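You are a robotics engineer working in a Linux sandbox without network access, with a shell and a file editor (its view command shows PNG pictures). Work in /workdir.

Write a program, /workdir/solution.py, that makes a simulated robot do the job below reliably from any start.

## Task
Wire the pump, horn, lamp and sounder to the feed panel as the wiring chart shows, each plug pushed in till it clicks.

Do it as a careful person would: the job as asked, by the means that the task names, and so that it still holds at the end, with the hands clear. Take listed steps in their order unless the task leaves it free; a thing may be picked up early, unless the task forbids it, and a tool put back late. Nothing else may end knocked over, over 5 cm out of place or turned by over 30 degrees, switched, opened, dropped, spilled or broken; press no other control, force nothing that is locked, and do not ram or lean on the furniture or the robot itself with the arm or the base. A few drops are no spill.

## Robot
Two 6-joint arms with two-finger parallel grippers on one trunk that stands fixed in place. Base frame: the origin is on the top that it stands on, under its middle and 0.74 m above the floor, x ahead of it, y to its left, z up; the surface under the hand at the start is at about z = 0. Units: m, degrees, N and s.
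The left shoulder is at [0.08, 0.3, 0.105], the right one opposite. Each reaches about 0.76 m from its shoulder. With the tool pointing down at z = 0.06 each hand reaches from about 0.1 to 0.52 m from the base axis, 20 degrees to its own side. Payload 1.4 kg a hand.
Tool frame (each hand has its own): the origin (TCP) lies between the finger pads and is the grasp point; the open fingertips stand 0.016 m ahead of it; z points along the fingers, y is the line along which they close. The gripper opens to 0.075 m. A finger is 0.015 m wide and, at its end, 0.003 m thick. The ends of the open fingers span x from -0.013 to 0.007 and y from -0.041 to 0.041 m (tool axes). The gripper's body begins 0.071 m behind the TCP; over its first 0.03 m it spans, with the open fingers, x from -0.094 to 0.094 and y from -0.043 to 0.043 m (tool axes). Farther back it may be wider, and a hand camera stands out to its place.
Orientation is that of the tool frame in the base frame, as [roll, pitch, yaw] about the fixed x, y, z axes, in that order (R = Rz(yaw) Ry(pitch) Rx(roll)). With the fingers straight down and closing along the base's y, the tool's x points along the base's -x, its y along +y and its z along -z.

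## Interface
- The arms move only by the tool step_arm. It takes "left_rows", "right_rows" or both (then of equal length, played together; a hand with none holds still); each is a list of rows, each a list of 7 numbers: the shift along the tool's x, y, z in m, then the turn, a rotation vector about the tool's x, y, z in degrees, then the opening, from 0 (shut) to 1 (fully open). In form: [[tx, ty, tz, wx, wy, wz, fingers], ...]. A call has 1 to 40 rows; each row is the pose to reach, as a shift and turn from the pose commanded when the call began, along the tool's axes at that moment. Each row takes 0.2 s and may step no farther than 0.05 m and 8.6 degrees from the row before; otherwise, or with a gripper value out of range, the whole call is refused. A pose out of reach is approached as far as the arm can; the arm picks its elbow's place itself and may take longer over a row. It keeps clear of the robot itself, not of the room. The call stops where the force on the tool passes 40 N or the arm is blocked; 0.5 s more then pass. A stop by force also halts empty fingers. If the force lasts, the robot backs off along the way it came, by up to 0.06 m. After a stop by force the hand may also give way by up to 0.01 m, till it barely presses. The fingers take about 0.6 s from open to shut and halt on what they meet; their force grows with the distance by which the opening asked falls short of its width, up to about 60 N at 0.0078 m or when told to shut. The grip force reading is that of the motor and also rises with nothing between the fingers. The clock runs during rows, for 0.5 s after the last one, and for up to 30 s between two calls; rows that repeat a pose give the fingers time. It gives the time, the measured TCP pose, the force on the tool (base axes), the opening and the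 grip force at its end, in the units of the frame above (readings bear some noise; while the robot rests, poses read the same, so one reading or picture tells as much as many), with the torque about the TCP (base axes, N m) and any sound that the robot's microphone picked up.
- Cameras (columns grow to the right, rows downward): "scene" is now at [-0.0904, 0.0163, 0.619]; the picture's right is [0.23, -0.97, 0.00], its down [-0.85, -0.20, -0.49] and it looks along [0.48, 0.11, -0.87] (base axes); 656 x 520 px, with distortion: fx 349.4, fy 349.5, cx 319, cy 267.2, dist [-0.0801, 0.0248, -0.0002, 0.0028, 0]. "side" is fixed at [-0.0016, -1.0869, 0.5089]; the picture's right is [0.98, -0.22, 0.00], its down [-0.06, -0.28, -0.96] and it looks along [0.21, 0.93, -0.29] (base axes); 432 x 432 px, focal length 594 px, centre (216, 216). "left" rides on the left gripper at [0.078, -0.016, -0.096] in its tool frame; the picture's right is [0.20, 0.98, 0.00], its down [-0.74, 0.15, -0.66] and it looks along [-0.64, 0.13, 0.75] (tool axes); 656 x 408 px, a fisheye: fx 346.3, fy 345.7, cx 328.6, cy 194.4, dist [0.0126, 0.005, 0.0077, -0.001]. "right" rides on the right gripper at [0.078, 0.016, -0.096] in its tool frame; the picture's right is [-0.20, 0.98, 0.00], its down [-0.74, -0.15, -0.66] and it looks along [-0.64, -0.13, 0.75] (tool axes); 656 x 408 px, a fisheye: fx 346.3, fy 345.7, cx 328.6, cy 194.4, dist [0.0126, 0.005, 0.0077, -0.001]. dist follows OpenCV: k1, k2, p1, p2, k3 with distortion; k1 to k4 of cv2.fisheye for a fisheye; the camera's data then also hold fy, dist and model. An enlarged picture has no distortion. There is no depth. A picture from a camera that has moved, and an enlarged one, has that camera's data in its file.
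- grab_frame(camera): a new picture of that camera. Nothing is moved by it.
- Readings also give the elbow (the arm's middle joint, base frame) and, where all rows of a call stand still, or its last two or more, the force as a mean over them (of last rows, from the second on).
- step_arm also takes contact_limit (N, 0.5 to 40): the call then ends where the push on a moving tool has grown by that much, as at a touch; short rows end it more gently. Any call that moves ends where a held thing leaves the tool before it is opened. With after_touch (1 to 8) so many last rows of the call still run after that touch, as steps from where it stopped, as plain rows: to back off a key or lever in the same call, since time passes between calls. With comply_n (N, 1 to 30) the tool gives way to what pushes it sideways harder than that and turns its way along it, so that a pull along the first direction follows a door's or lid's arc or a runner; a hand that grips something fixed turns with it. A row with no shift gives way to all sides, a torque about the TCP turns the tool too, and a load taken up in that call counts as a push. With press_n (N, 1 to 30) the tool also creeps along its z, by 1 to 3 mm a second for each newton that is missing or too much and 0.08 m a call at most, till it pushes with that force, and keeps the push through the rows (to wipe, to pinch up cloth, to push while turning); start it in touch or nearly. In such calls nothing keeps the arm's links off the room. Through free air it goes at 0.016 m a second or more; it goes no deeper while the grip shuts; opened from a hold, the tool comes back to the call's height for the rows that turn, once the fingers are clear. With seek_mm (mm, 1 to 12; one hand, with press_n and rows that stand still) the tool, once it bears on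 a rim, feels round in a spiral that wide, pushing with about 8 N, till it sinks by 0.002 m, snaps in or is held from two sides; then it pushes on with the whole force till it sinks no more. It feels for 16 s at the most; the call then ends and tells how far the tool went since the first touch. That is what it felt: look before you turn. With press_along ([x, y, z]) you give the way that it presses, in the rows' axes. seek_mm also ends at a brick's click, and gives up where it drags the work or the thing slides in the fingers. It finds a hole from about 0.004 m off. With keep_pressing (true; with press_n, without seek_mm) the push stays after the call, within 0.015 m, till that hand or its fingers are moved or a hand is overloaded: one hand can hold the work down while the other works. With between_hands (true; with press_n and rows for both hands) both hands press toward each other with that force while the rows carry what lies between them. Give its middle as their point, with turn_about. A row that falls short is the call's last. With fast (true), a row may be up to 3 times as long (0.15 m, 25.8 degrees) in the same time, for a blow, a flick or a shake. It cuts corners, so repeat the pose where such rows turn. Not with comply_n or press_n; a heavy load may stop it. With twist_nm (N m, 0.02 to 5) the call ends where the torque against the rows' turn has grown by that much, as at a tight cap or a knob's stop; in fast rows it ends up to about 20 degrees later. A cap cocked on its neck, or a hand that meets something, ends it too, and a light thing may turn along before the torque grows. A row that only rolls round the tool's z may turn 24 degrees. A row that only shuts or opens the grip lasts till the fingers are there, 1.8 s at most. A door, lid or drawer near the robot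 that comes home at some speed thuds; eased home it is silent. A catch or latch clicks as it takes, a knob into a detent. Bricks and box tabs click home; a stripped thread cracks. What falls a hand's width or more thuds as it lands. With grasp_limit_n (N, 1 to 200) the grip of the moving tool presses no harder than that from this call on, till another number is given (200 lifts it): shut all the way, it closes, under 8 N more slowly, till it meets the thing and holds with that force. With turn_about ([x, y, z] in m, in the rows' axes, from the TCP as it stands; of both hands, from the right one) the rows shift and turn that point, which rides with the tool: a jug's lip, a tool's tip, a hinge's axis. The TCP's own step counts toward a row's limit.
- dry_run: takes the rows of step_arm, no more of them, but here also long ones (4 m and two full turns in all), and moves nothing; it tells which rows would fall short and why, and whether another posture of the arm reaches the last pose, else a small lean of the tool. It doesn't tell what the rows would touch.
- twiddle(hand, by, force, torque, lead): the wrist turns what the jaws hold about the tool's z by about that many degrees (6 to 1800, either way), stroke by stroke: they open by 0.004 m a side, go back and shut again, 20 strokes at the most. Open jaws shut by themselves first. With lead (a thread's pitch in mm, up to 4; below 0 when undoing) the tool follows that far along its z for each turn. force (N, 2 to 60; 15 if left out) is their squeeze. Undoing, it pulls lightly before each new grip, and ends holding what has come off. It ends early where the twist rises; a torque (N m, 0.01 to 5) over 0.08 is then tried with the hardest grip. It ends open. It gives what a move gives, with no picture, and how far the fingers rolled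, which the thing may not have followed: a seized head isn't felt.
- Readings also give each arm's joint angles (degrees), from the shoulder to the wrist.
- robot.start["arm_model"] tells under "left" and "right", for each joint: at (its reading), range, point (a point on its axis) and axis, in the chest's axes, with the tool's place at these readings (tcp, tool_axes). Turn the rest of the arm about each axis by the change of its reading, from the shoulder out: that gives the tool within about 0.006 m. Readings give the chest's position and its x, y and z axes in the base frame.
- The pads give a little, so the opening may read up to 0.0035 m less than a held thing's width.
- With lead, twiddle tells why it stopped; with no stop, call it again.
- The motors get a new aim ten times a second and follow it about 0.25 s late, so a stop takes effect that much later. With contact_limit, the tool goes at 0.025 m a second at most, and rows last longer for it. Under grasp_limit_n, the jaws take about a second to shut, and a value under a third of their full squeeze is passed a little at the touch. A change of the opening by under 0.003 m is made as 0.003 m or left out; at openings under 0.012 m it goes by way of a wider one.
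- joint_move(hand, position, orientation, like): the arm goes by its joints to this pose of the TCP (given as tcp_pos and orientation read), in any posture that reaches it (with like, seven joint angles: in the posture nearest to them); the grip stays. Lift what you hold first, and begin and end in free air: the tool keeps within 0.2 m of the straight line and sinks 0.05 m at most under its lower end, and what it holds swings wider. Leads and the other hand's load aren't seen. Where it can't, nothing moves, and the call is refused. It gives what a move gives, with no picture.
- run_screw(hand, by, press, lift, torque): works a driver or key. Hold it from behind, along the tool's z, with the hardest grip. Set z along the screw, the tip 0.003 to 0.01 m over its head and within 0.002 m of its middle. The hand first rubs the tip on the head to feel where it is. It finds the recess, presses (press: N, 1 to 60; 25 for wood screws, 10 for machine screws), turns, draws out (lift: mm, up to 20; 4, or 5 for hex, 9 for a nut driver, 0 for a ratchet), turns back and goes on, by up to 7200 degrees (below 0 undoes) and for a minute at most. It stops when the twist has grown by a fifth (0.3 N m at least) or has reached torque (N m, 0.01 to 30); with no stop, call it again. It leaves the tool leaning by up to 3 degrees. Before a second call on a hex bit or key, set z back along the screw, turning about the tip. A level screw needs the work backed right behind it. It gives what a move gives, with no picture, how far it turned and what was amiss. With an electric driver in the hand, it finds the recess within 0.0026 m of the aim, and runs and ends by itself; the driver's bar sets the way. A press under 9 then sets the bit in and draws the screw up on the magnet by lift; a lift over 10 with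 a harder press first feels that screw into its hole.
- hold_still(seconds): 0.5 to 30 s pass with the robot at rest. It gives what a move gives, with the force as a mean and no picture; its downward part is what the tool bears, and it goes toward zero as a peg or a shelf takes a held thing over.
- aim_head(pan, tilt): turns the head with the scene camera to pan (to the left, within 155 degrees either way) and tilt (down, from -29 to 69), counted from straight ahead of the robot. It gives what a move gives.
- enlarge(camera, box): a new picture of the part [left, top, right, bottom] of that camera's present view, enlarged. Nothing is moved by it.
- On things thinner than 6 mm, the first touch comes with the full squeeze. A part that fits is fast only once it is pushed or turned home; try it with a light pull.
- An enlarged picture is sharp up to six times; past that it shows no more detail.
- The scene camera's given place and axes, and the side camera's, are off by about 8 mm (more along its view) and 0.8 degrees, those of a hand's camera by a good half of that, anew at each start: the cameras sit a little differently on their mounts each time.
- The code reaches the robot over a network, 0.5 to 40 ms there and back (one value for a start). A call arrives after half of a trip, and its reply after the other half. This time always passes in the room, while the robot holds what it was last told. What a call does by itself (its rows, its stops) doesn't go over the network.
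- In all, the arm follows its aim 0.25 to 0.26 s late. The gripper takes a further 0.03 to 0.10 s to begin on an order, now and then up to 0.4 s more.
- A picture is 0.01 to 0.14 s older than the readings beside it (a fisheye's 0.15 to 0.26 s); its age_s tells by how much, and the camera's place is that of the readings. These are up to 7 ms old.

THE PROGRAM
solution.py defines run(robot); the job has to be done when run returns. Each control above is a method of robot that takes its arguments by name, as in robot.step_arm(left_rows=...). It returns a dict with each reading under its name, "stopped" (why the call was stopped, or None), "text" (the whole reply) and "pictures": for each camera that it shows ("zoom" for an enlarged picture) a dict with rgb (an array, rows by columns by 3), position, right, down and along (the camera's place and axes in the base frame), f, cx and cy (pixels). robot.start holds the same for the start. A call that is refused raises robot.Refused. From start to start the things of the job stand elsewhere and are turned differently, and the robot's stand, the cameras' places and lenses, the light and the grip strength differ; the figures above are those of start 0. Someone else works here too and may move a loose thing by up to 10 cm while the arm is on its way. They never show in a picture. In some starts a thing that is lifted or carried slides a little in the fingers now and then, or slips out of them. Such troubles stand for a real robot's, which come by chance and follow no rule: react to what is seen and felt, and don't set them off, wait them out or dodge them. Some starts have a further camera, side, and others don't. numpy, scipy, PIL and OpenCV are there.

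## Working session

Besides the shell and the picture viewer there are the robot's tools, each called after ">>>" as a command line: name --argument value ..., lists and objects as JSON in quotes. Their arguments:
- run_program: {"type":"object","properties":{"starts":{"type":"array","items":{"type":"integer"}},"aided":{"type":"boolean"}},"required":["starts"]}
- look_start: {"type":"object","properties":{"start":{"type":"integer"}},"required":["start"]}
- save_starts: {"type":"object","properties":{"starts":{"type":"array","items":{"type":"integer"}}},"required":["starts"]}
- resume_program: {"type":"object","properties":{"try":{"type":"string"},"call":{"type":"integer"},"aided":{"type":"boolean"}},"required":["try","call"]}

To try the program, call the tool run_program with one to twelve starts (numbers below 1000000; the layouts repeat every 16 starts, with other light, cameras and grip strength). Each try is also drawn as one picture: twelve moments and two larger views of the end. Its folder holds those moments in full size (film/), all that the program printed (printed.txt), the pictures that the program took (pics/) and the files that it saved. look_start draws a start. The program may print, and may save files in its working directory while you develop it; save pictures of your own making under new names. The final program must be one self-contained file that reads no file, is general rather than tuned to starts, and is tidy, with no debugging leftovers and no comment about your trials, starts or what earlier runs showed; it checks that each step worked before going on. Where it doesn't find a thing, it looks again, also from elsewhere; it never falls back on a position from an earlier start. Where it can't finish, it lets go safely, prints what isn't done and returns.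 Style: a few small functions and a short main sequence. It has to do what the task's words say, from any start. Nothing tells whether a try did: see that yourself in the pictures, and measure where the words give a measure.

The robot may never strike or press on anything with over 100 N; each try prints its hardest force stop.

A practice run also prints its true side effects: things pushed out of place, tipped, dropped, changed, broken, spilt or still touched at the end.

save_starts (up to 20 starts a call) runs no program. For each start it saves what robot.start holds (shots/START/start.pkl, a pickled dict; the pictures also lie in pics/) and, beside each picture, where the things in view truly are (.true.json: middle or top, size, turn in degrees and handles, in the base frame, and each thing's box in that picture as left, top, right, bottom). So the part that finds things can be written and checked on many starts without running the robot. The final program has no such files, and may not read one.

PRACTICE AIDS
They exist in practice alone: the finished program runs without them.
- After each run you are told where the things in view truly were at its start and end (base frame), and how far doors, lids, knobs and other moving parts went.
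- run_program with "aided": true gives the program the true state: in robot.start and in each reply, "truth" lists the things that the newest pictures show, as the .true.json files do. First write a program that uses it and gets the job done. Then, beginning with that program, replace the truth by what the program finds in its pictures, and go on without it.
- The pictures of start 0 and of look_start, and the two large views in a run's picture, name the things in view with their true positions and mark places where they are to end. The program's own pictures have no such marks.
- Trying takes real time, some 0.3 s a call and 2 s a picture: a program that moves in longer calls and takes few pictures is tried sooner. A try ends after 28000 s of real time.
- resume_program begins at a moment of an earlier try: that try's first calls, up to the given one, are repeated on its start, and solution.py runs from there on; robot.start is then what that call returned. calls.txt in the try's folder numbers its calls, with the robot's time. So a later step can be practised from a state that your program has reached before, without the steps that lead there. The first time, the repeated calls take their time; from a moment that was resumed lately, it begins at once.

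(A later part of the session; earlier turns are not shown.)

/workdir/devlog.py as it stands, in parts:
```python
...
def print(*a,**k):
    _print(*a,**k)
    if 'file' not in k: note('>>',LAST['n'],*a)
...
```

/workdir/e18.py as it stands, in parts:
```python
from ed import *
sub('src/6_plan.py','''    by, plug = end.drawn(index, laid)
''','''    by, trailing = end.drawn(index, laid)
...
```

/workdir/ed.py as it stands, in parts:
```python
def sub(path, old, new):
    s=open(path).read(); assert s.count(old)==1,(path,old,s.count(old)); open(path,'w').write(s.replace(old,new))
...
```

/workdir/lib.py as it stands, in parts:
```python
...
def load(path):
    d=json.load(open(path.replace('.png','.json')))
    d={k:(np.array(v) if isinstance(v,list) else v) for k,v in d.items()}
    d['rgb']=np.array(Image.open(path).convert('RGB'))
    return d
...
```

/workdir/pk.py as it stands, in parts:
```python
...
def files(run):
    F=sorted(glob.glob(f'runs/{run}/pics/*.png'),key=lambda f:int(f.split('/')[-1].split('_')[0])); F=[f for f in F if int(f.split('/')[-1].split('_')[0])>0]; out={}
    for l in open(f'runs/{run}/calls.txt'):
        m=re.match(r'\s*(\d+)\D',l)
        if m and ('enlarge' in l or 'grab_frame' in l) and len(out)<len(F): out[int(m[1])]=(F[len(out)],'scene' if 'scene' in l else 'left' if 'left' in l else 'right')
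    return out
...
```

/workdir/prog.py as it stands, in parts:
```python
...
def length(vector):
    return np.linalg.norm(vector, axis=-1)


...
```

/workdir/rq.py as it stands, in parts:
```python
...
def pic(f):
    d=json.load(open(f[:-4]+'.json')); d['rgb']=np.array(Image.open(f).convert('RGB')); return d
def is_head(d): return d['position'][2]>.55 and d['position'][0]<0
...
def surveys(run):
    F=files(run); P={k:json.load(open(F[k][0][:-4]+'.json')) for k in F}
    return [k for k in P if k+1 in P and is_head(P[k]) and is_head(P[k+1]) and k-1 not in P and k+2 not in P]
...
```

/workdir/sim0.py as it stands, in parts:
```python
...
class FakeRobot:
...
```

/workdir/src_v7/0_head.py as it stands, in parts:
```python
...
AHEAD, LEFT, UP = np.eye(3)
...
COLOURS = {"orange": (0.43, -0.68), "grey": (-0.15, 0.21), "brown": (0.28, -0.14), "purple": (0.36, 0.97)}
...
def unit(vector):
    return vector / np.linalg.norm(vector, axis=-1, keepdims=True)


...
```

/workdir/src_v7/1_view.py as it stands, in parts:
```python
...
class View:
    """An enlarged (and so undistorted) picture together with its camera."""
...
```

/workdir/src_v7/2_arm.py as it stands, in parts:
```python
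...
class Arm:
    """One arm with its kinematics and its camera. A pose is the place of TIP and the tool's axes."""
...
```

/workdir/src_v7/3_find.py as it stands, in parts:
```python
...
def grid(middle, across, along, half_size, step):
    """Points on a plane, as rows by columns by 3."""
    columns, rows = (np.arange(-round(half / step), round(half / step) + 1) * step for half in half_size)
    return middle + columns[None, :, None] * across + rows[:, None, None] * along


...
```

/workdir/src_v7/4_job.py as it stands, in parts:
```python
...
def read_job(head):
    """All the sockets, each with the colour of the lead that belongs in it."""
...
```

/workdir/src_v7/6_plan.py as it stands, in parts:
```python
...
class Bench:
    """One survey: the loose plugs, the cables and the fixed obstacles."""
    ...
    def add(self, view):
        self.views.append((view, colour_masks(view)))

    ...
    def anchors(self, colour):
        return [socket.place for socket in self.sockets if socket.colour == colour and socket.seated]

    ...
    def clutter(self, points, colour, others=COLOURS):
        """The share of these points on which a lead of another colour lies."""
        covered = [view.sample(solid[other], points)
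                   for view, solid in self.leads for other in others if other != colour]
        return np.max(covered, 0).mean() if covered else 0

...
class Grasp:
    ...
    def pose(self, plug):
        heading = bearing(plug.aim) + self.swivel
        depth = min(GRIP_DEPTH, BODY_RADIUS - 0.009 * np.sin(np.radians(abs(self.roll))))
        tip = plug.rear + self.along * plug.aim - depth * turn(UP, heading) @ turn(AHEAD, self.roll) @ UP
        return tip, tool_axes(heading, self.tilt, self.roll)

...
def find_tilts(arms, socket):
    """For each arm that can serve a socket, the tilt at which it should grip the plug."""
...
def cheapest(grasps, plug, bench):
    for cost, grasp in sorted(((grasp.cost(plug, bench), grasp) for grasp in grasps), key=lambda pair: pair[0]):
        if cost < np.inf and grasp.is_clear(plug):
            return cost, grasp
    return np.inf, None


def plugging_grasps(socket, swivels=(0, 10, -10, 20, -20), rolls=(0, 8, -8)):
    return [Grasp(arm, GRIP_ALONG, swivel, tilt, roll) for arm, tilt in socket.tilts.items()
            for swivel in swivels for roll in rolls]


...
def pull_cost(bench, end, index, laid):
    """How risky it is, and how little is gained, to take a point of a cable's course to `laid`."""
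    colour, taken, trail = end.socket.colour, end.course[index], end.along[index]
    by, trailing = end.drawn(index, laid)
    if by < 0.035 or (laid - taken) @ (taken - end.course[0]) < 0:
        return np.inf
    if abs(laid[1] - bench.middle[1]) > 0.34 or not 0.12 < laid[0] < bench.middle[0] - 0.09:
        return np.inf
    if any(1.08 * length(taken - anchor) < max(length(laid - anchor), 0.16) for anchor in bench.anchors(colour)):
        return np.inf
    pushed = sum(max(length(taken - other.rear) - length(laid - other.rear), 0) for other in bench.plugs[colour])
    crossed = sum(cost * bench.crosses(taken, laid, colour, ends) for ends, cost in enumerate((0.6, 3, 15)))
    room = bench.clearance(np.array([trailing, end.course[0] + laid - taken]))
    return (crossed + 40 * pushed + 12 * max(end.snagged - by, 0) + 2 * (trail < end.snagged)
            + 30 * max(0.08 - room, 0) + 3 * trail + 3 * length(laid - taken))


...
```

View /workdir/runs/032_start136/film.png

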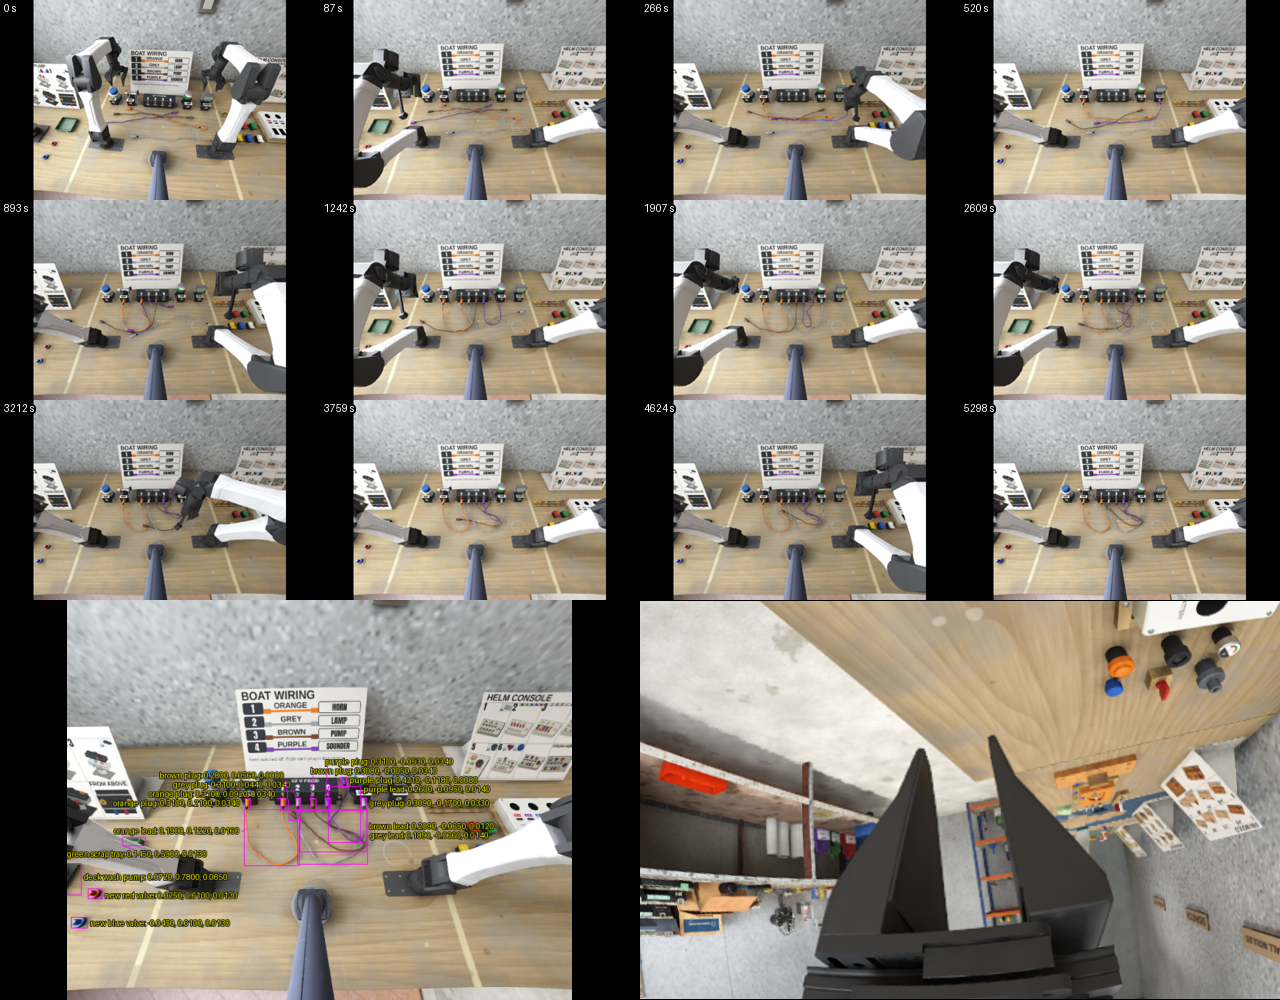

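View /workdir/runs/032_start138/film.png

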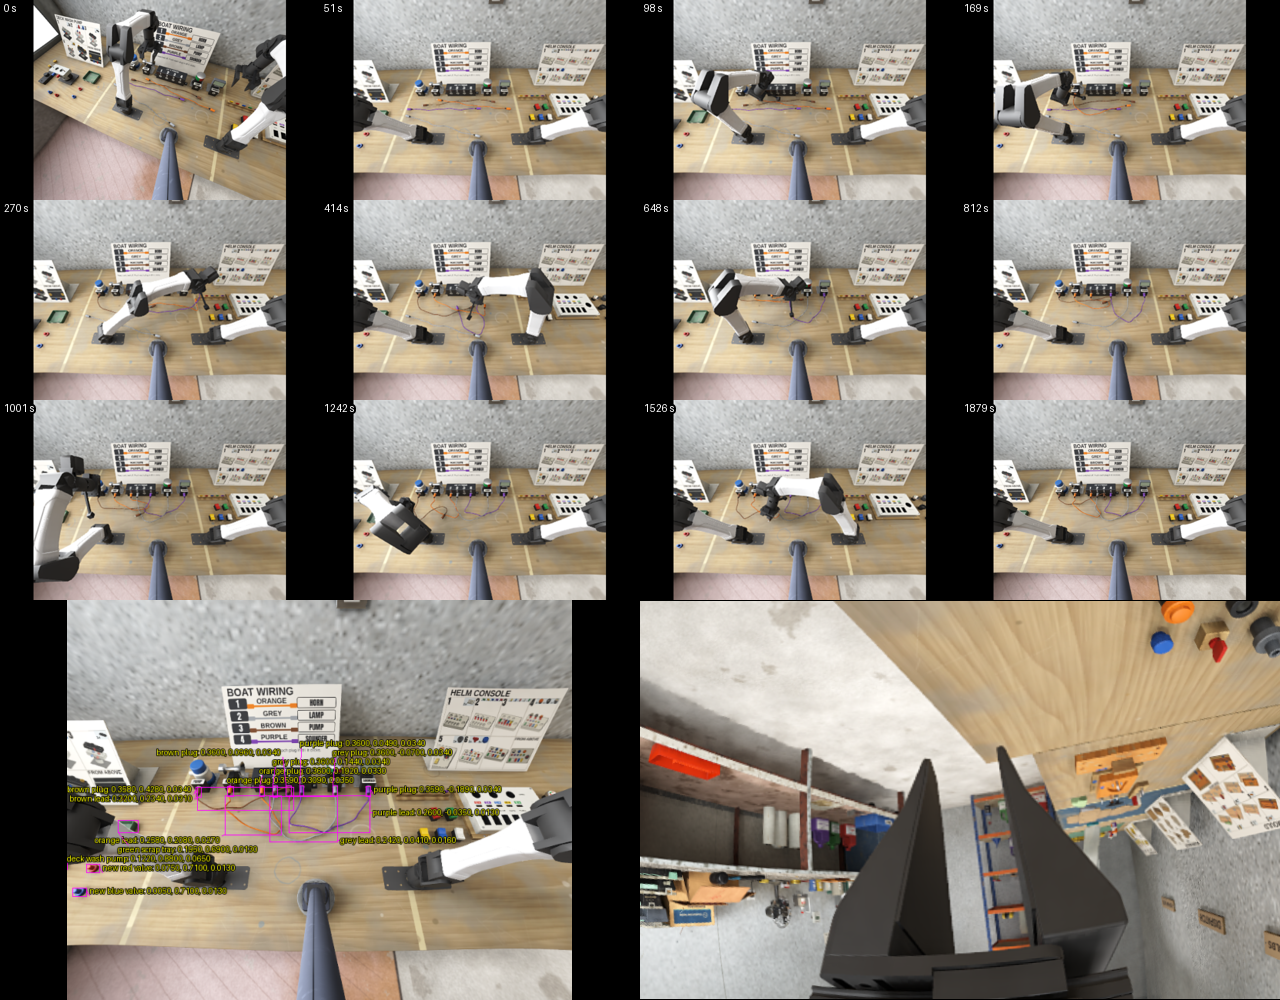

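```bash
cd /workdir; cat sv.py; cat src/4_job.py | sed -n 1,90p; grep -n "def measure_gap" -A22 src/*.py
```

```text
# crop of the work area in every survey of a plain run:  RUN [first last]
from rq import *
run=sys.argv[1]; F=files(run); K=surveys(run); a,b=(map(int,sys.argv[2:4]) if len(sys.argv)>2 else (0,9999)); ims=[]
T={int(l.split()[0]):l.split()[1] for l in open(f'runs/{run}/calls.txt') if l[0].isdigit()}
g=[int(l.split()[0]) for l in open(f'runs/{run}/calls.txt') if 'grab_frame' in l][-1]
class H:
    ks=[k for k in sorted(F) if k>g]
    def look(s,*a): return View(pic(F[s.ks.pop(0)][0]))
S=read_job(H()); mid=np.mean([s.place for s in S if s.feed],0)
G=grid(np.array([mid[0]-.08,mid[1],0.]),-LEFT,-AHEAD,(.44,.22),.0019)
for k in K:
    if not a<=k<=b: continue
    L,R=(View(pic(F[j][0])) for j in (k,k+1)); im=L.sample(L.rgb,G); h=im.shape[1]//2; im[:,h:]=R.sample(R.rgb,G)[:,h:]
    cv2.putText(im,f'{k} {T[k]}',(5,22),0,.7,(255,0,0),2); ims.append(im)
while len(ims)%4: ims.append(ims[0]*0)
cv2.imwrite('pics/a.png',np.vstack([np.hstack(ims[i:i+4]) for i in range(0,len(ims),4)])[...,::-1]); print(K)
# ---------------------------------------------------------------- reading the job

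def word_shape(brightness):
    """The word on a white field, cut out and stretched to one size, so that two words can be compared."""
    white = np.percentile(brightness, 90)
    _, labels, stats, _ = cv2.connectedComponentsWithStats(np.uint8(brightness > 0.75 * white), connectivity=4)
    field = np.zeros(brightness.shape, np.uint8)
    outline = cv2.convexHull(np.argwhere(labels == 1 + stats[1:, 4].argmax())[:, ::-1].astype(np.int32))
    field = cv2.erode(cv2.fillConvexPoly(field, outline, 1), np.ones((3, 3)))
    _, labels, stats, _ = cv2.connectedComponentsWithStats(field * (brightness < 0.6 * white))
    letters = 1 + np.flatnonzero(stats[1:, 3] > 0.7 * stats[1:, 3].max(initial=0))
    if not len(letters):
        raise Trouble("a label cannot be read")
    left, top, width, height = cv2.boundingRect(np.uint8(np.isin(labels, letters)))
    cut_out = np.float32(brightness[top:top + height, left:left + width])
    word = cv2.GaussianBlur(cv2.resize(cut_out, (64, 20)), (0, 0), 1)
    return unit((word - word.mean()).ravel())


def pair_off(costs):
    return linear_sum_assignment(costs)[1]


def read_chart(view, middle):
    """The chart's rows from the top down: the colour of each lead and the shape of its device's name."""
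    lean = unit(UP + 0.35 * AHEAD)
    rgb = view.sample(view.rgb, grid(middle + 0.16 * AHEAD + 0.15 * UP, -LEFT, -lean, (0.32, 0.16), 0.0004))
    brightness = cv2.GaussianBlur(rgb.min(2), (0, 0), 1)
    paper = brightness > 0.85 * cv2.dilate(brightness, np.ones((25, 25)))
    _, _, stats, _ = cv2.connectedComponentsWithStats(np.uint8(paper), connectivity=4)
    boxes = [box for box in stats[1:, :4] if 200 < box[2] < 400 and 2.5 < box[2] / box[3] < 6]
    boxes = [box for box in boxes if sum((abs(box - other)[[0, 2, 3]] < (40, 25, 12)).all() for other in boxes) > 2]
    if len(boxes) != len(COLOURS):
        raise Trouble("the chart cannot be read")
    tints, words = [], []
    for left, top, width, height in sorted(boxes, key=lambda box: box[1]):
        row, column = int(top + 0.75 * height), int(left - 0.1 * width)
        tint = np.log(rgb[row - 4:row + 5, column - 4:column + 5].mean((0, 1)) + 4)
        tints.append(tint[[0, 2]] - tint[1])
        words.append(word_shape(brightness[top:top + height, left:left + width]))
    known = np.array(list(COLOURS.values()))
    names = np.array(list(COLOURS))[pair_off(length((tints - np.mean(tints, 0))[:, None] - (known - known.mean(0))))]
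    return names.tolist(), np.array(words)


def rings_on_bench(view, middle, half_width, half_height):
    found = find_rings(view, middle, (half_width, half_height))
    return view.at_height(view.pixels(found), SOCKET_HEIGHT)


def read_job(head):
    """All the sockets, each with the colour of the lead that belongs in it."""
    wide = head.look((0.25, -0.35, 0), (0.55, 0.35, 0.08))
    feeds = feed_row(rings_on_bench(wide, np.array([0.4, 0, SOCKET_HEIGHT]), 0.35, 0.14))
    middle = feeds.mean(0)
    colours, words = read_chart(head.look(middle + (0.1, -0.28, 0), middle + (0.22, 0.28, 0.25)), middle)
    devices, labels = [], []
    for side in (1, -1):
        centre = middle + side * 0.27 * LEFT
        view = head.look(centre - (0.03, 0.17, 0.03), centre + (0.05, 0.17, 0.05))
        for ring in rings_on_bench(view, centre, 0.17, 0.025)[:2]:
            top = grid(ring + (0.011, 0, BLOCK_TOP - SOCKET_HEIGHT), -LEFT, -AHEAD, (0.03, 0.016), 0.0003)
            devices.append(ring)
            labels.append(word_shape(view.sample(view.rgb.min(2), top)))
    if len(devices) != len(words):
        raise Trouble("not every device's socket is in view")
    likeness = words @ np.array(labels).T
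    sockets = []
    for row, (colour, device) in enumerate(zip(colours, pair_off(-likeness))):
        sockets.append(Socket(f"feed {row + 1}", feeds[row], colour, feed=True))
        sockets.append(Socket(f"the device of row {row + 1}", devices[device], colour))
    return sockets


def read_job_from_somewhere(head):
    for pan in (0, 8, -8, 16, -16):
        head.aim(pan)
        with suppress(Trouble):
            return read_job(head)
    raise Trouble("the chart, the labels and the sockets cannot all be read")


src/5_fit.py:92:def measure_gap(head, socket):
src/5_fit.py-93-    """How far a seated plug stands out from its socket's ring."""
src/5_fit.py-94-    view = head.look(socket.place - (0.05, 0.025, 0.02), socket.place + (0.01, 0.025, 0.02))
src/5_fit.py-95-    ring = fit_ring(view, socket.place, 0.0007, 0.0001)[0]
src/5_fit.py-96-    guess = Plug(socket.colour, ring - (BODY_LENGTH + 0.002) * AHEAD, AHEAD)
src/5_fit.py-97-    plug = fit_plug(view, guess, np.diag([0.003, 0.0007, 0.0005]), np.array([0.03 * LEFT, 0.02 * UP]))
src/5_fit.py-98-    return (ring - plug.rear) @ AHEAD - BODY_LENGTH
src/5_fit.py-99-
src/5_fit.py-100-
src/5_fit.py-101-def find_skew(view):
src/5_fit.py-102-    """The small turn of a camera that makes the edges of the panel and the blocks level or upright."""
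src/5_fit.py-103-    ends = cv2.createLineSegmentDetector().detect(cv2.cvtColor(view.rgb, cv2.COLOR_RGB2GRAY))[0].reshape(-1, 2, 2)
src/5_fit.py-104-    ends = ends[(length(ends[:, 0] - ends[:, 1]) > 20) & (view.rays(ends)[..., 2].max(1) < 0.03)]
src/5_fit.py-105-    weights = np.minimum(length(ends[:, 0] - ends[:, 1]), 120)
src/5_fit.py-106-    normals = unit(np.cross(view.rays(ends[:, 0]), view.rays(ends[:, 1])))
src/5_fit.py-107-
src/5_fit.py-108-    def score(trials, blur):
src/5_fit.py-109-        askew = abs(Rotation.from_rotvec(0.04 * trials).as_matrix()[:, 1:] @ normals.T).min(1)
src/5_fit.py-110-        return 2 * np.exp(-(askew / (20 * blur)) ** 2) @ weights / weights.sum()
src/5_fit.py-111-
src/5_fit.py-112-    return Rotation.from_rotvec(0.04 * search(score, 3)[0]).as_matrix()
src/5_fit.py-113-
src/5_fit.py-114-
```

```bash
cd /workdir; python3 sv.py 032_start136 500 1500; grep -c . runs/032_start136/calls.txt
```

```text
[68, 146, 207, 266, 341, 419, 496, 565, 639, 704, 775, 840, 903, 968, 1029, 1096, 1165, 1210, 1271, 1303, 1335, 1399, 1469, 1528, 1593, 1658, 1690, 1767, 1834, 1898, 1964, 2034, 2098, 2163, 2229, 2293, 2358, 2435, 2467, 2499, 2530, 2548, 2577]
2605
```

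View /workdir/pics/a.png

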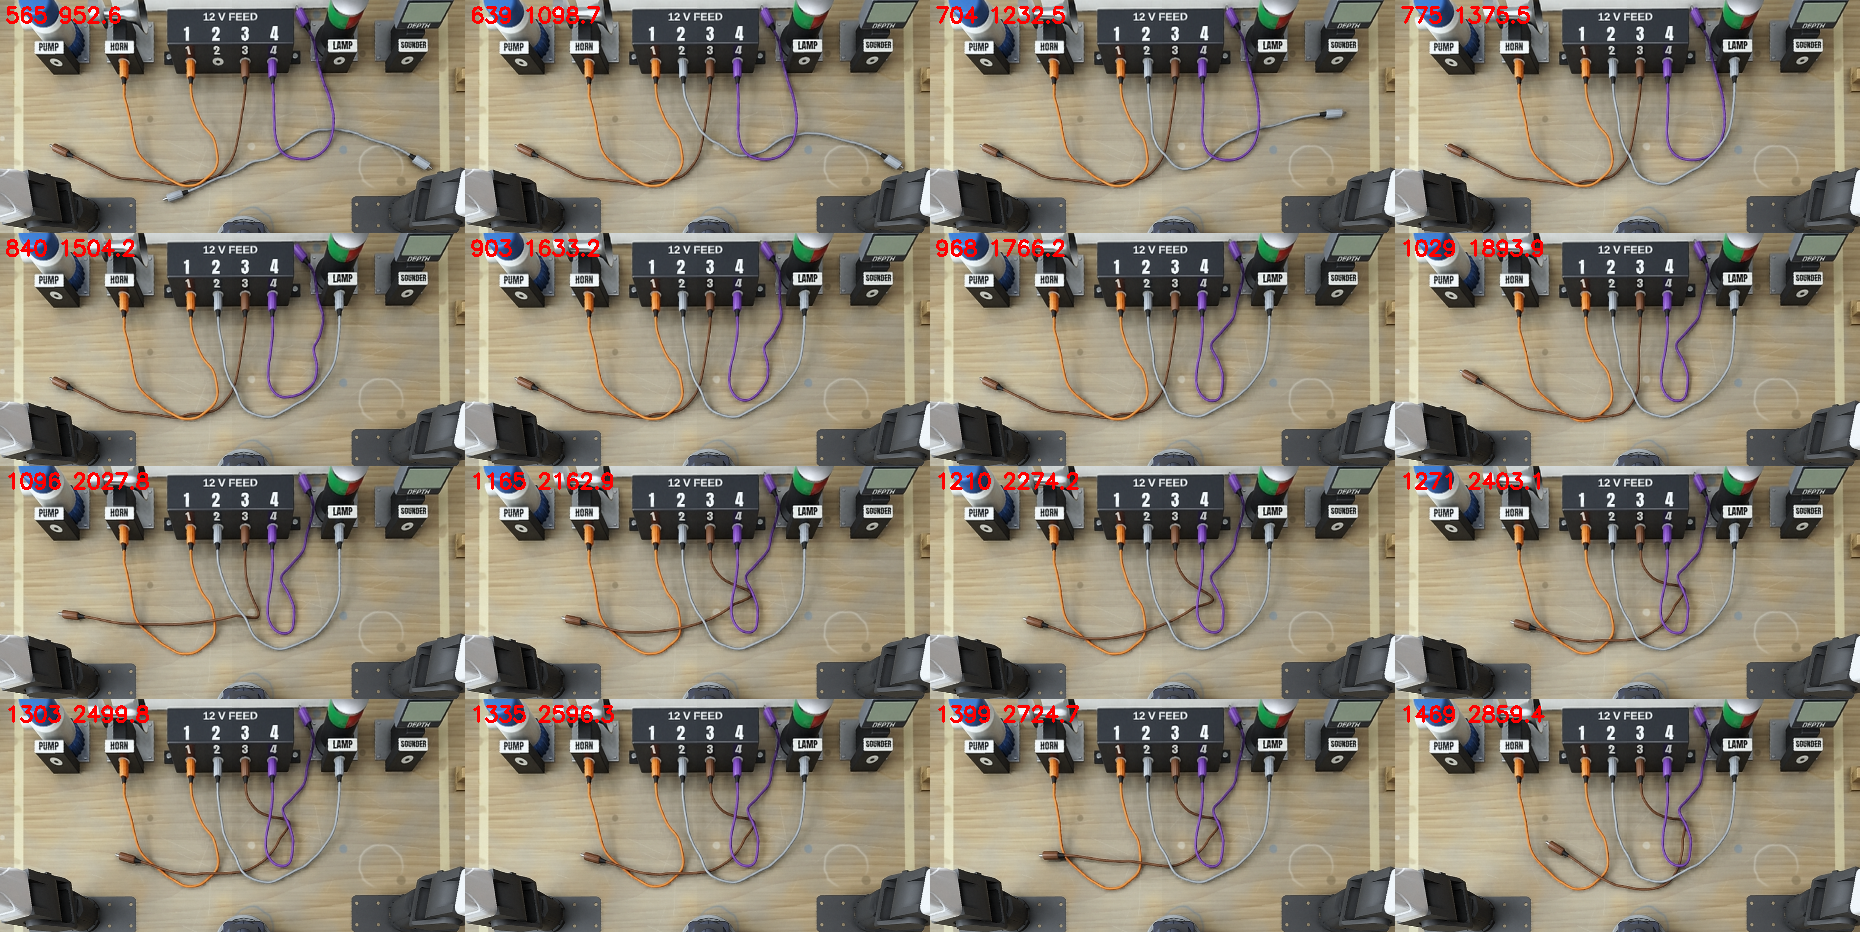

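```bash
cd /workdir; python3 sv.py 032_start136 0 570; cp pics/a.png pics/b.png; cat pk.py; ls runs/032_start136/pics | grep png | awk -F_ '$1+0>=340 && $1+0<=500' | tr '\n' ' '
```

```text
[68, 146, 207, 266, 341, 419, 496, 565, 639, 704, 775, 840, 903, 968, 1029, 1096, 1165, 1210, 1271, 1303, 1335, 1399, 1469, 1528, 1593, 1658, 1690, 1767, 1834, 1898, 1964, 2034, 2098, 2163, 2229, 2293, 2358, 2435, 2467, 2499, 2530, 2548, 2577]
# pictures by call number: cols scale RUN@n,n
import glob,re,sys,cv2,json,numpy as np
from PIL import Image
from t5 import sheet
def files(run):
    F=sorted(glob.glob(f'runs/{run}/pics/*.png'),key=lambda f:int(f.split('/')[-1].split('_')[0])); F=[f for f in F if int(f.split('/')[-1].split('_')[0])>0]; out={}
    for l in open(f'runs/{run}/calls.txt'):
        m=re.match(r'\s*(\d+)\D',l)
        if m and ('enlarge' in l or 'grab_frame' in l) and len(out)<len(F): out[int(m[1])]=(F[len(out)],'scene' if 'scene' in l else 'left' if 'left' in l else 'right')
    return out
if __name__=='__main__':
    ims=[]
    for a in sys.argv[3:]:
        run,_,ns=a.partition('@'); F=files(run)
        for n in ns.split(','):
            k=max(k for k in F if k<=int(n)); im=np.array(Image.open(F[k][0]).convert('RGB')); hsv=cv2.cvtColor(im,cv2.COLOR_RGB2HSV)
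            print(run,k,F[k][1],np.median(hsv.reshape(-1,3),0),np.median(im.reshape(-1,3),0)); cv2.putText(im,f'{run[4:]} {k}',(5,30),0,1,(255,0,0),2); ims.append(im)
    sheet(ims,'pics/a.png',int(sys.argv[1]),float(sys.argv[2]))
343_zoom.png 350_zoom.png 354_zoom.png 355_zoom.png 360_zoom.png 363_zoom.png 382_zoom.png 383_zoom.png 386_zoom.png 390_zoom.png 395_zoom.png 399_zoom.png 413_zoom.png 417_zoom.png 419_zoom.png 426_zoom.png 432_zoom.png 436_zoom.png 437_zoom.png 442_zoom.png 445_zoom.png 464_zoom.png 465_zoom.png 468_zoom.png 472_zoom.png 477_zoom.png 480_zoom.png 
```

View /workdir/pics/b.png

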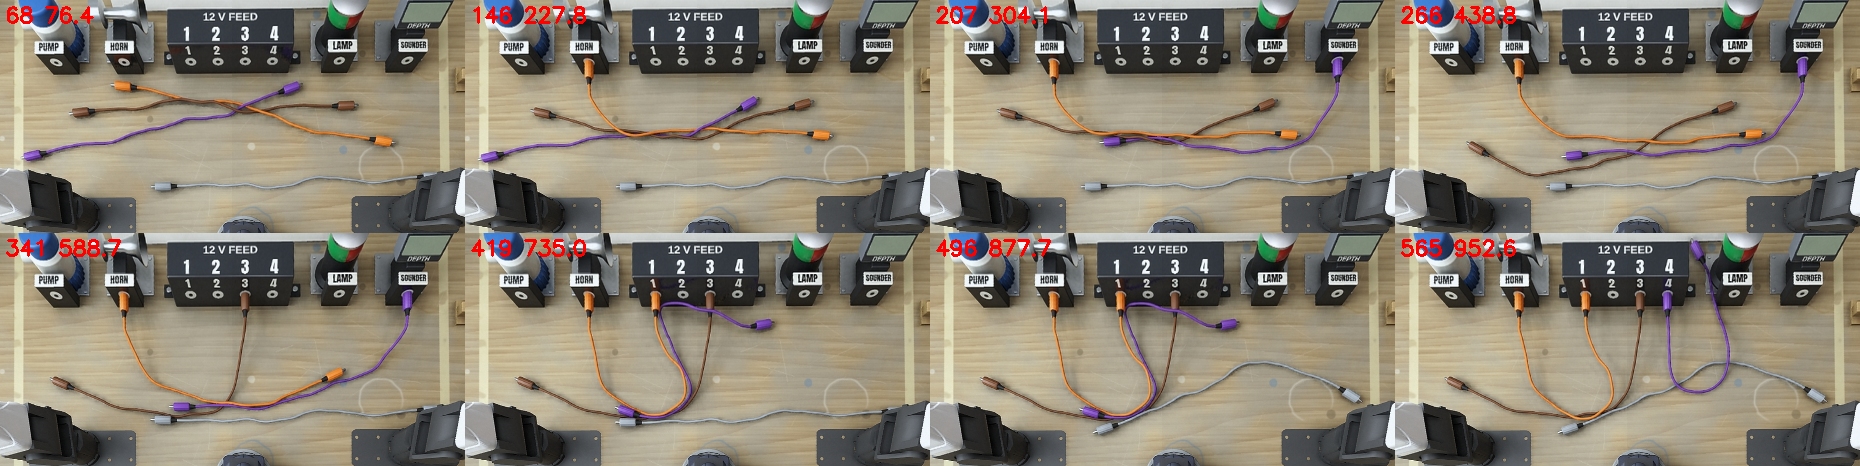

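```bash
cd /workdir; nproc; free -g | head -2; cat rb.py | head -70; cat t36.py; cat mk.sh; cat ed.py
```

```text
2
               total        used        free      shared  buff/cache   available
Mem:               3           0           3           0           0           3
# rebuild a logged Bench offline
from show import *
from sim0 import FakeRobot
def fake_follow(self,poses):
    for tip,axes,*_ in poses:
        c=tip+axes@self.eye; y=self.pivots[0,1]
        if length(c-(.075,y,.09))<.084 or (c[0]<.125 and abs(c[1]-y)<.11 and c[2]<.06): return False
    return True
Arm.can_follow=fake_follow
def rebuild(run,n=None):
    B=[e for e in getlog(run) if e[0]=='bench']; e=B[-1] if n is None else min(B,key=lambda e:abs(e[1]-n))
    r=FakeRobot(int(run.split('start')[1])%16); arms=[Arm(r,k) for k in ('left','right')]
    for a,(eye,off) in zip(arms,e[4]): a.eye,a.offset=eye,off
    S=[Socket(**dict(d,tilts={a:d['tilts'][a.name] for a in arms if a.name in d['tilts']})) for d in e[3]]
    views=[view_of(d) for d in e[2]]
    class H:
        k=0
        def look(s,*a): s.k+=1; return views[s.k-1]
    def again(self,arms):
        for v in views[2:]: self.add(v)
    Bench.look_again=again
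    tries=Counter({([s for s in S if s.name==k[0]][0],getattr(prog,k[1])):v for k,v in e[5].items()})
    F=[f for f in getlog(run) if f[0]=='failures' and f[1]==e[1]]
    return Bench(H(),arms,S,[Plug(**d) for d in F[0][2]] if F else []),arms,tries
def pl(p): return '%s(%d,%d,%d|%.2f)'%(p.colour[0],*(p.middle[:2]*1e3),bearing(p.aim),p.score)
def desc(st):
    if not st: return 'none'
    g,p,q=st[1:]; return '%s %s %s %s -> %s'%(st[0].__name__,g.arm.name,(g.along,g.swivel,g.tilt,g.roll),pl(p),q.name if isinstance(q,Socket) else pl(q))
if __name__=='__main__':
    ims=[]
    for a in sys.argv[1:]:
        run,_,n=a.partition('@'); b,arms,tries=rebuild(run,int(n) if n else None); t=time.time()
        print(a,len(b.views),[pl(p) for P in b.plugs.values() for p in P],end=' ')
        try: print(desc(prog.choose_step(b,arms,tries)),'%.0fs'%(time.time()-t))
        except Trouble as e: print(e)
        ims+=[v.rgb for v,m in b.views[:2]]
    sheet(ims,'pics/a.png',4,0.7)
# dead ends: for every recorded survey, which loose ends have no plan at all?
from rq import *
import os,glob
def each(run):
    if os.path.exists(f'runs/{run}/log.pkl'):
        for n in [e[1] for e in getlog(run) if e[0]=='bench']: yield (*rebuild(run,n)[:2],n)
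    else:
        for n in surveys(run): yield requick(run,n)
for run in sys.argv[1:]:
    try:
        for b,arms,n in each(run):
            left=sum(not s.seated for s in b.sockets)
            if left>4: continue
            for s,p in itertools.chain(*map(b.pairs,COLOURS)):
                e=LooseEnd(b,s,p)
                if p and (plan_plugging(b,arms,e)[0]<np.inf or plan_moving(b,arms,e)[0]<np.inf): continue
                if plan_pulling(b,arms,e)[0]<np.inf: print(run,n,left,s.colour,s.name,p and pl(p),'pull',flush=True); continue
                print(run,n,left,s.colour,s.name,p and pl(p),'RESORT' if plan_pulling(b,arms,LooseEnd(b,s,None))[0]<np.inf else 'DEAD',flush=True)
    except Exception as x: print(run,'ERR',repr(x),flush=True)
#!/bin/bash
# ./mk.sh [extra.py] : src/*.py (+ a dev file that overrides run) -> solution.py ; always also -> prog.py for offline tests
cat src/*.py > prog.py
cat prog.py $1 > solution.py
def sub(path, old, new):
    s=open(path).read(); assert s.count(old)==1,(path,old,s.count(old)); open(path,'w').write(s.replace(old,new))
def between(path, a, b, new):
    s=open(path).read(); i=s.index(a); j=s.index(b,i) if b else len(s); open(path,'w').write(s[:i]+new+s[j:])
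```

```bash
cd /workdir; cat > rs.py <<'EOF'
# all surveys of a plain run, efficiently
from rq import *
def all_benches(run, only=None):
    F=files(run); J={k:json.load(open(F[k][0][:-4]+'.json')) for k in F}
    g=[int(l.split()[0]) for l in open(f'runs/{run}/calls.txt') if 'grab_frame' in l][-1]
    class H:
        def __init__(s,ks): s.ks=list(ks)
        def look(s,*a): return View(pic(F[s.ks.pop(0)][0]))
    S=read_job(H([k for k in sorted(F) if k>g]))
    r=FakeRobot(int(run.split('start')[1])%16); arms=[Arm(r,k) for k in ('left','right')]
    for s in S: s.tilts=find_tilts(arms,s)
    for pair in surveys(run):
        if only and pair not in only: continue
        def again(self,arms):
            for k in J:
                if pair+1<k<pair+17 and not is_head(J[k]):
                    with suppress(Trouble): self.add(View(pic(F[k][0])))
        Bench.look_again=again
        for s in S: s.seated=True
        yield Bench(H([pair,pair+1]),arms,S,[]),arms,pair
EOF
cat > t38.py <<'EOF'
# foreign leads under the fingers in the cheapest plugging grasp, and what followed
from rs import *
for run in sys.argv[1:]:
  try:
    prev=None
    for b,arms,k in all_benches(run):
        seated={s.name:s.seated for s in b.sockets}
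        if prev:
            new=[n for n in seated if seated[n] and not prev[0][n]]; lost=[n for n in seated if not seated[n] and prev[0][n]]
            for n in new:
                if n in prev[1]: print(run,prev[2],n,*prev[1][n],'LOST '+','.join(lost) if lost else '',flush=True)
            if lost and not new: print(run,prev[2],'LOST',lost,flush=True)
        info={}
        for s,p in itertools.chain(*map(b.pairs,COLOURS)):
            if not p: continue
            cost,g=cheapest(plugging_grasps(s),p,b)
            if not g: continue
            tip,axes=g.pose(p); forward=unit(np.cross(axes[:,1],UP))
            under=grid(tip+0.003*forward,forward,np.cross(UP,forward),(0.009,g.gap/2+0.004),0.002)+0.003*UP
            inner=grid(tip+0.003*forward,forward,np.cross(UP,forward),(0.009,g.gap/2),0.002)+0.003*UP
            anch=[c for c in COLOURS if b.anchors(c)]
            info[s.name]=(p.colour,'cost %.2f all %.3f anch %.3f inner %.3f'%(cost,b.clutter(under,p.colour),b.clutter(under,p.colour,anch),b.clutter(inner,p.colour,anch)))
        prev=seated,info,k
  except Exception as x: print(run,'ERR',repr(x),flush=True)
EOF
ls runs | grep -E '^03[012]' > l.txt
(head -18 l.txt | OMP_NUM_THREADS=1 xargs python3 t38.py > t38a.out) & (tail -18 l.txt | OMP_NUM_THREADS=1 xargs python3 t38.py > t38b.out) ; wait; cat t38a.out t38b.out | wc -l; cat t38a.out t38b.out | grep -vE 'all 0.0[01]. anch 0.00. inner 0.00. $'
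```

```text
Still running in the background as job /tmp/bash_jobs.1000/5365acedd6e3 (pid 9561).
```

```bash
cd /workdir; cut -d' ' -f1 t38a.out t38b.out | uniq | wc -l; cat t38a.out t38b.out | wc -l; cat t38a.out t38b.out | grep -vE 'all 0.0[01]. anch 0.00. inner 0.00. $'
```

```text
34
227
030_start101 317 the device of row 1 orange cost 0.68 all 0.019 anch 0.019 inner 0.000 
030_start101 763 feed 1 orange cost 2.11 all 0.137 anch 0.137 inner 0.026 
030_start102 520 feed 2 grey cost 2.81 all 0.144 anch 0.144 inner 0.035 
030_start103 113 the device of row 4 purple cost 2.08 all 0.091 anch 0.091 inner 0.038 
030_start103 398 feed 3 brown cost 1.19 all 0.023 anch 0.023 inner 0.000 
030_start103 455 feed 4 purple cost 2.48 all 0.162 anch 0.162 inner 0.143 
030_start104 317 feed 1 orange cost 2.47 all 0.130 anch 0.130 inner 0.021 
030_start104 496 feed 4 purple cost 0.93 all 0.055 anch 0.055 inner 0.002 
030_start105 287 LOST ['the device of row 4']
030_start105 567 feed 1 orange cost 1.83 all 0.074 anch 0.074 inner 0.000 
030_start106 154 the device of row 4 purple cost 1.13 all 0.072 anch 0.022 inner 0.014 
030_start106 976 feed 4 purple cost 2.19 all 0.137 anch 0.137 inner 0.128 
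030_start108 309 feed 1 orange cost 0.72 all 0.000 anch 0.000 inner 0.000 LOST feed 2
031_start112 430 feed 4 purple cost 2.70 all 0.141 anch 0.141 inner 0.078 
031_start112 545 feed 3 brown cost 0.73 all 0.045 anch 0.045 inner 0.002 
031_start113 168 the device of row 3 brown cost 1.09 all 0.012 anch 0.012 inner 0.015 
031_start113 443 feed 1 orange cost 2.97 all 0.169 anch 0.169 inner 0.067 
031_start113 648 feed 4 purple cost 0.97 all 0.061 anch 0.061 inner 0.061 
031_start114 651 feed 1 orange cost 2.01 all 0.104 anch 0.104 inner 0.133 
031_start116 113 the device of row 4 purple cost 0.74 all 0.046 anch 0.000 inner 0.000 
031_start116 466 feed 1 orange cost 3.04 all 0.176 anch 0.176 inner 0.122 
031_start118 597 feed 2 grey cost 2.71 all 0.138 anch 0.138 inner 0.119 
031_start119 108 the device of row 4 purple cost 2.57 all 0.079 anch 0.079 inner 0.026 
031_start119 424 feed 4 purple cost 3.09 all 0.201 anch 0.201 inner 0.085 
031_start122 273 the device of row 4 purple cost 1.08 all 0.069 anch 0.043 inner 0.049 
032_start125 308 the device of row 4 purple cost 2.00 all 0.085 anch 0.085 inner 0.022 
032_start136 341 feed 1 orange cost 2.97 all 0.173 anch 0.173 inner 0.075 LOST the device of row 4
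032_start136 496 feed 4 purple cost 3.64 all 0.180 anch 0.180 inner 0.147 
032_start136 565 feed 2 grey cost 0.43 all 0.018 anch 0.018 inner 0.000 
032_start138 170 LOST ['the device of row 1']
032_start139 476 feed 4 purple cost 1.79 all 0.116 anch 0.116 inner 0.000 
```

```bash
cd /workdir; cat > e19.py <<'EOF'
from ed import *
sub('src/6_plan.py','''    if any(1.08 * length(taken - anchor) < max(length(laid - anchor), 0.16) for anchor in bench.anchors(colour)):
        return np.inf
''','''    slack = min(0.7 * (end.along[-1] - trail), 0.24)
    for anchor in bench.anchors(colour):
        if max(1.08 * length(taken - anchor), slack) < max(length(laid - anchor), 0.16):
            return np.inf
''')
EOF
python3 e19.py; cat src/*.py > prog.py; time python3 t37.py 032_start136 565,639,775,840,968,1271
```

```text
565 [0.323 0.024 0.035] ['g(153,-330,-120|1.00)', 'g(90,131,105|1.00)', 'b(175,345,67|0.97)']
   grey delay 16.6 snag 0.071
      plan_plugging 0.4 plug_in right (0.0055, 0, 35, 0) g(90,131,105|1.00) -> feed 2
      plan_moving 0.2 move_plug right (0.011, 0, 25, 0) g(90,131,105|1.00) -> g(156,101,105|1.00)
      plan_pulling 2.2 pull_cable left (0, 180, 30, 0) g(141,9,119|0.92) -> g(210,-30,119|0.92)
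   grey delay 10.6 snag 0.000
      plan_plugging inf 
      plan_moving inf 
      plan_pulling 5.5 pull_cable right (0, 0, 30, 0) g(180,-76,119|0.90) -> g(220,-7,119|0.90)
   brown delay 16.5 snag 0.000
      plan_plugging inf 
      plan_moving 0.9 move_plug left (0.018, 0, 10, 0) b(175,345,67|0.97) -> b(205,345,67|0.97)
      plan_pulling 17.2 pull_cable right (0, 0, 30, 0) b(120,186,84|1.00) -> b(189,146,84|1.00)
   purple delay 18.6 snag 0.000
      plan_pulling 1.0 pull_cable right (0, 0, 30, 0) p(272,-161,12|1.00) -> p(192,-161,12|1.00)
639 [0.323 0.024 0.035] ['g(154,-343,-120|1.00)', 'b(175,345,67|0.97)']
   grey delay 15.7 snag 0.000
      plan_plugging inf 
      plan_moving inf 
      plan_pulling 0.6 pull_cable right (0, 0, 10, 0) g(188,-284,66|0.98) -> g(228,-215,66|0.98)
   brown delay 16.5 snag 0.000
      plan_plugging inf 
      plan_moving 0.9 move_plug left (0.018, 0, 10, 0) b(175,345,67|0.97) -> b(205,345,67|0.97)
      plan_pulling 16.5 pull_cable right (0, 0, 30, 0) b(122,204,84|1.00) -> b(122,4,84|1.00)
   purple delay 18.6 snag 0.000
      plan_pulling 2.2 pull_cable right (0, 0, 30, 0) p(281,-157,12|1.00) -> p(241,-88,12|1.00)
775 [0.323 0.024 0.035] ['b(175,345,67|0.94)']
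   brown delay 16.5 snag 0.000
      plan_plugging inf 
      plan_moving 0.9 move_plug left (0.018, 0, 10, 0) b(175,345,67|0.94) -> b(205,345,67|0.94)
      plan_pulling 17.2 pull_cable right (0, 0, 30, 0) b(120,186,84|1.00) -> b(189,146,84|1.00)
   purple delay 18.6 snag 0.000
      plan_pulling 2.9 pull_cable right (0, 0, 30, 0) p(160,-81,90|1.00) -> p(160,-1,90|1.00)
840 [0.323 0.024 0.035] ['b(175,345,67|0.96)']
   brown delay 16.5 snag 0.000
      plan_plugging inf 
      plan_moving 0.9 move_plug left (0.018, 0, 10, 0) b(175,345,67|0.96) -> b(205,345,67|0.96)
      plan_pulling 17.1 pull_cable right (0, 0, 30, 0) b(122,204,84|1.00) -> b(192,164,84|1.00)
   purple delay 18.6 snag 0.000
      plan_pulling 1.6 pull_cable right (0, 0, 30, 0) p(239,-130,12|1.00) -> p(170,-90,12|1.00)
968 [0.323 0.024 0.035] ['b(175,345,67|0.95)']
   brown delay 16.5 snag 0.000
      plan_plugging inf 
      plan_moving 0.9 move_plug left (0.018, 0, 10, 0) b(175,345,67|0.95) -> b(205,345,67|0.95)
      plan_pulling 17.2 pull_cable right (0, 0, 30, 0) b(120,190,84|1.00) -> b(189,150,84|1.00)
   purple delay 18.6 snag 0.000
      plan_pulling 2.1 pull_cable right (0, 0, 30, 0) p(249,-67,24|0.98) -> p(169,-67,24|0.98)
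1271 [0.323 0.024 0.035] ['b(159,221,75|0.99)', 'p(243,-110,7|0.57)']
   brown delay 16.9 snag 0.067
      plan_plugging inf 
      plan_moving 0.5 move_plug right (0.004, 0, 25, 0) b(159,221,75|0.99) -> b(214,150,14|0.99)
      plan_pulling 2.1 pull_cable right (0, 0, 30, 0) b(134,136,84|1.00) -> b(203,96,84|1.00)
   purple delay 11.8 snag 0.000
      plan_plugging 0.0 plug_in right (0.0055, 0, 28, 0) p(243,-110,7|0.57) -> the device of row 4
      plan_moving 0.1 move_plug right (0.011, 0, 25, 0) p(243,-110,7|0.57) -> p(194,-110,7|0.57)
      plan_pulling 5.5 pull_cable right (0, 0, 10, 0) p(210,-88,6|1.00) -> p(210,-8,6|1.00)
real	0m45.256s
user	0m39.344s
sys	0m0.917s
```

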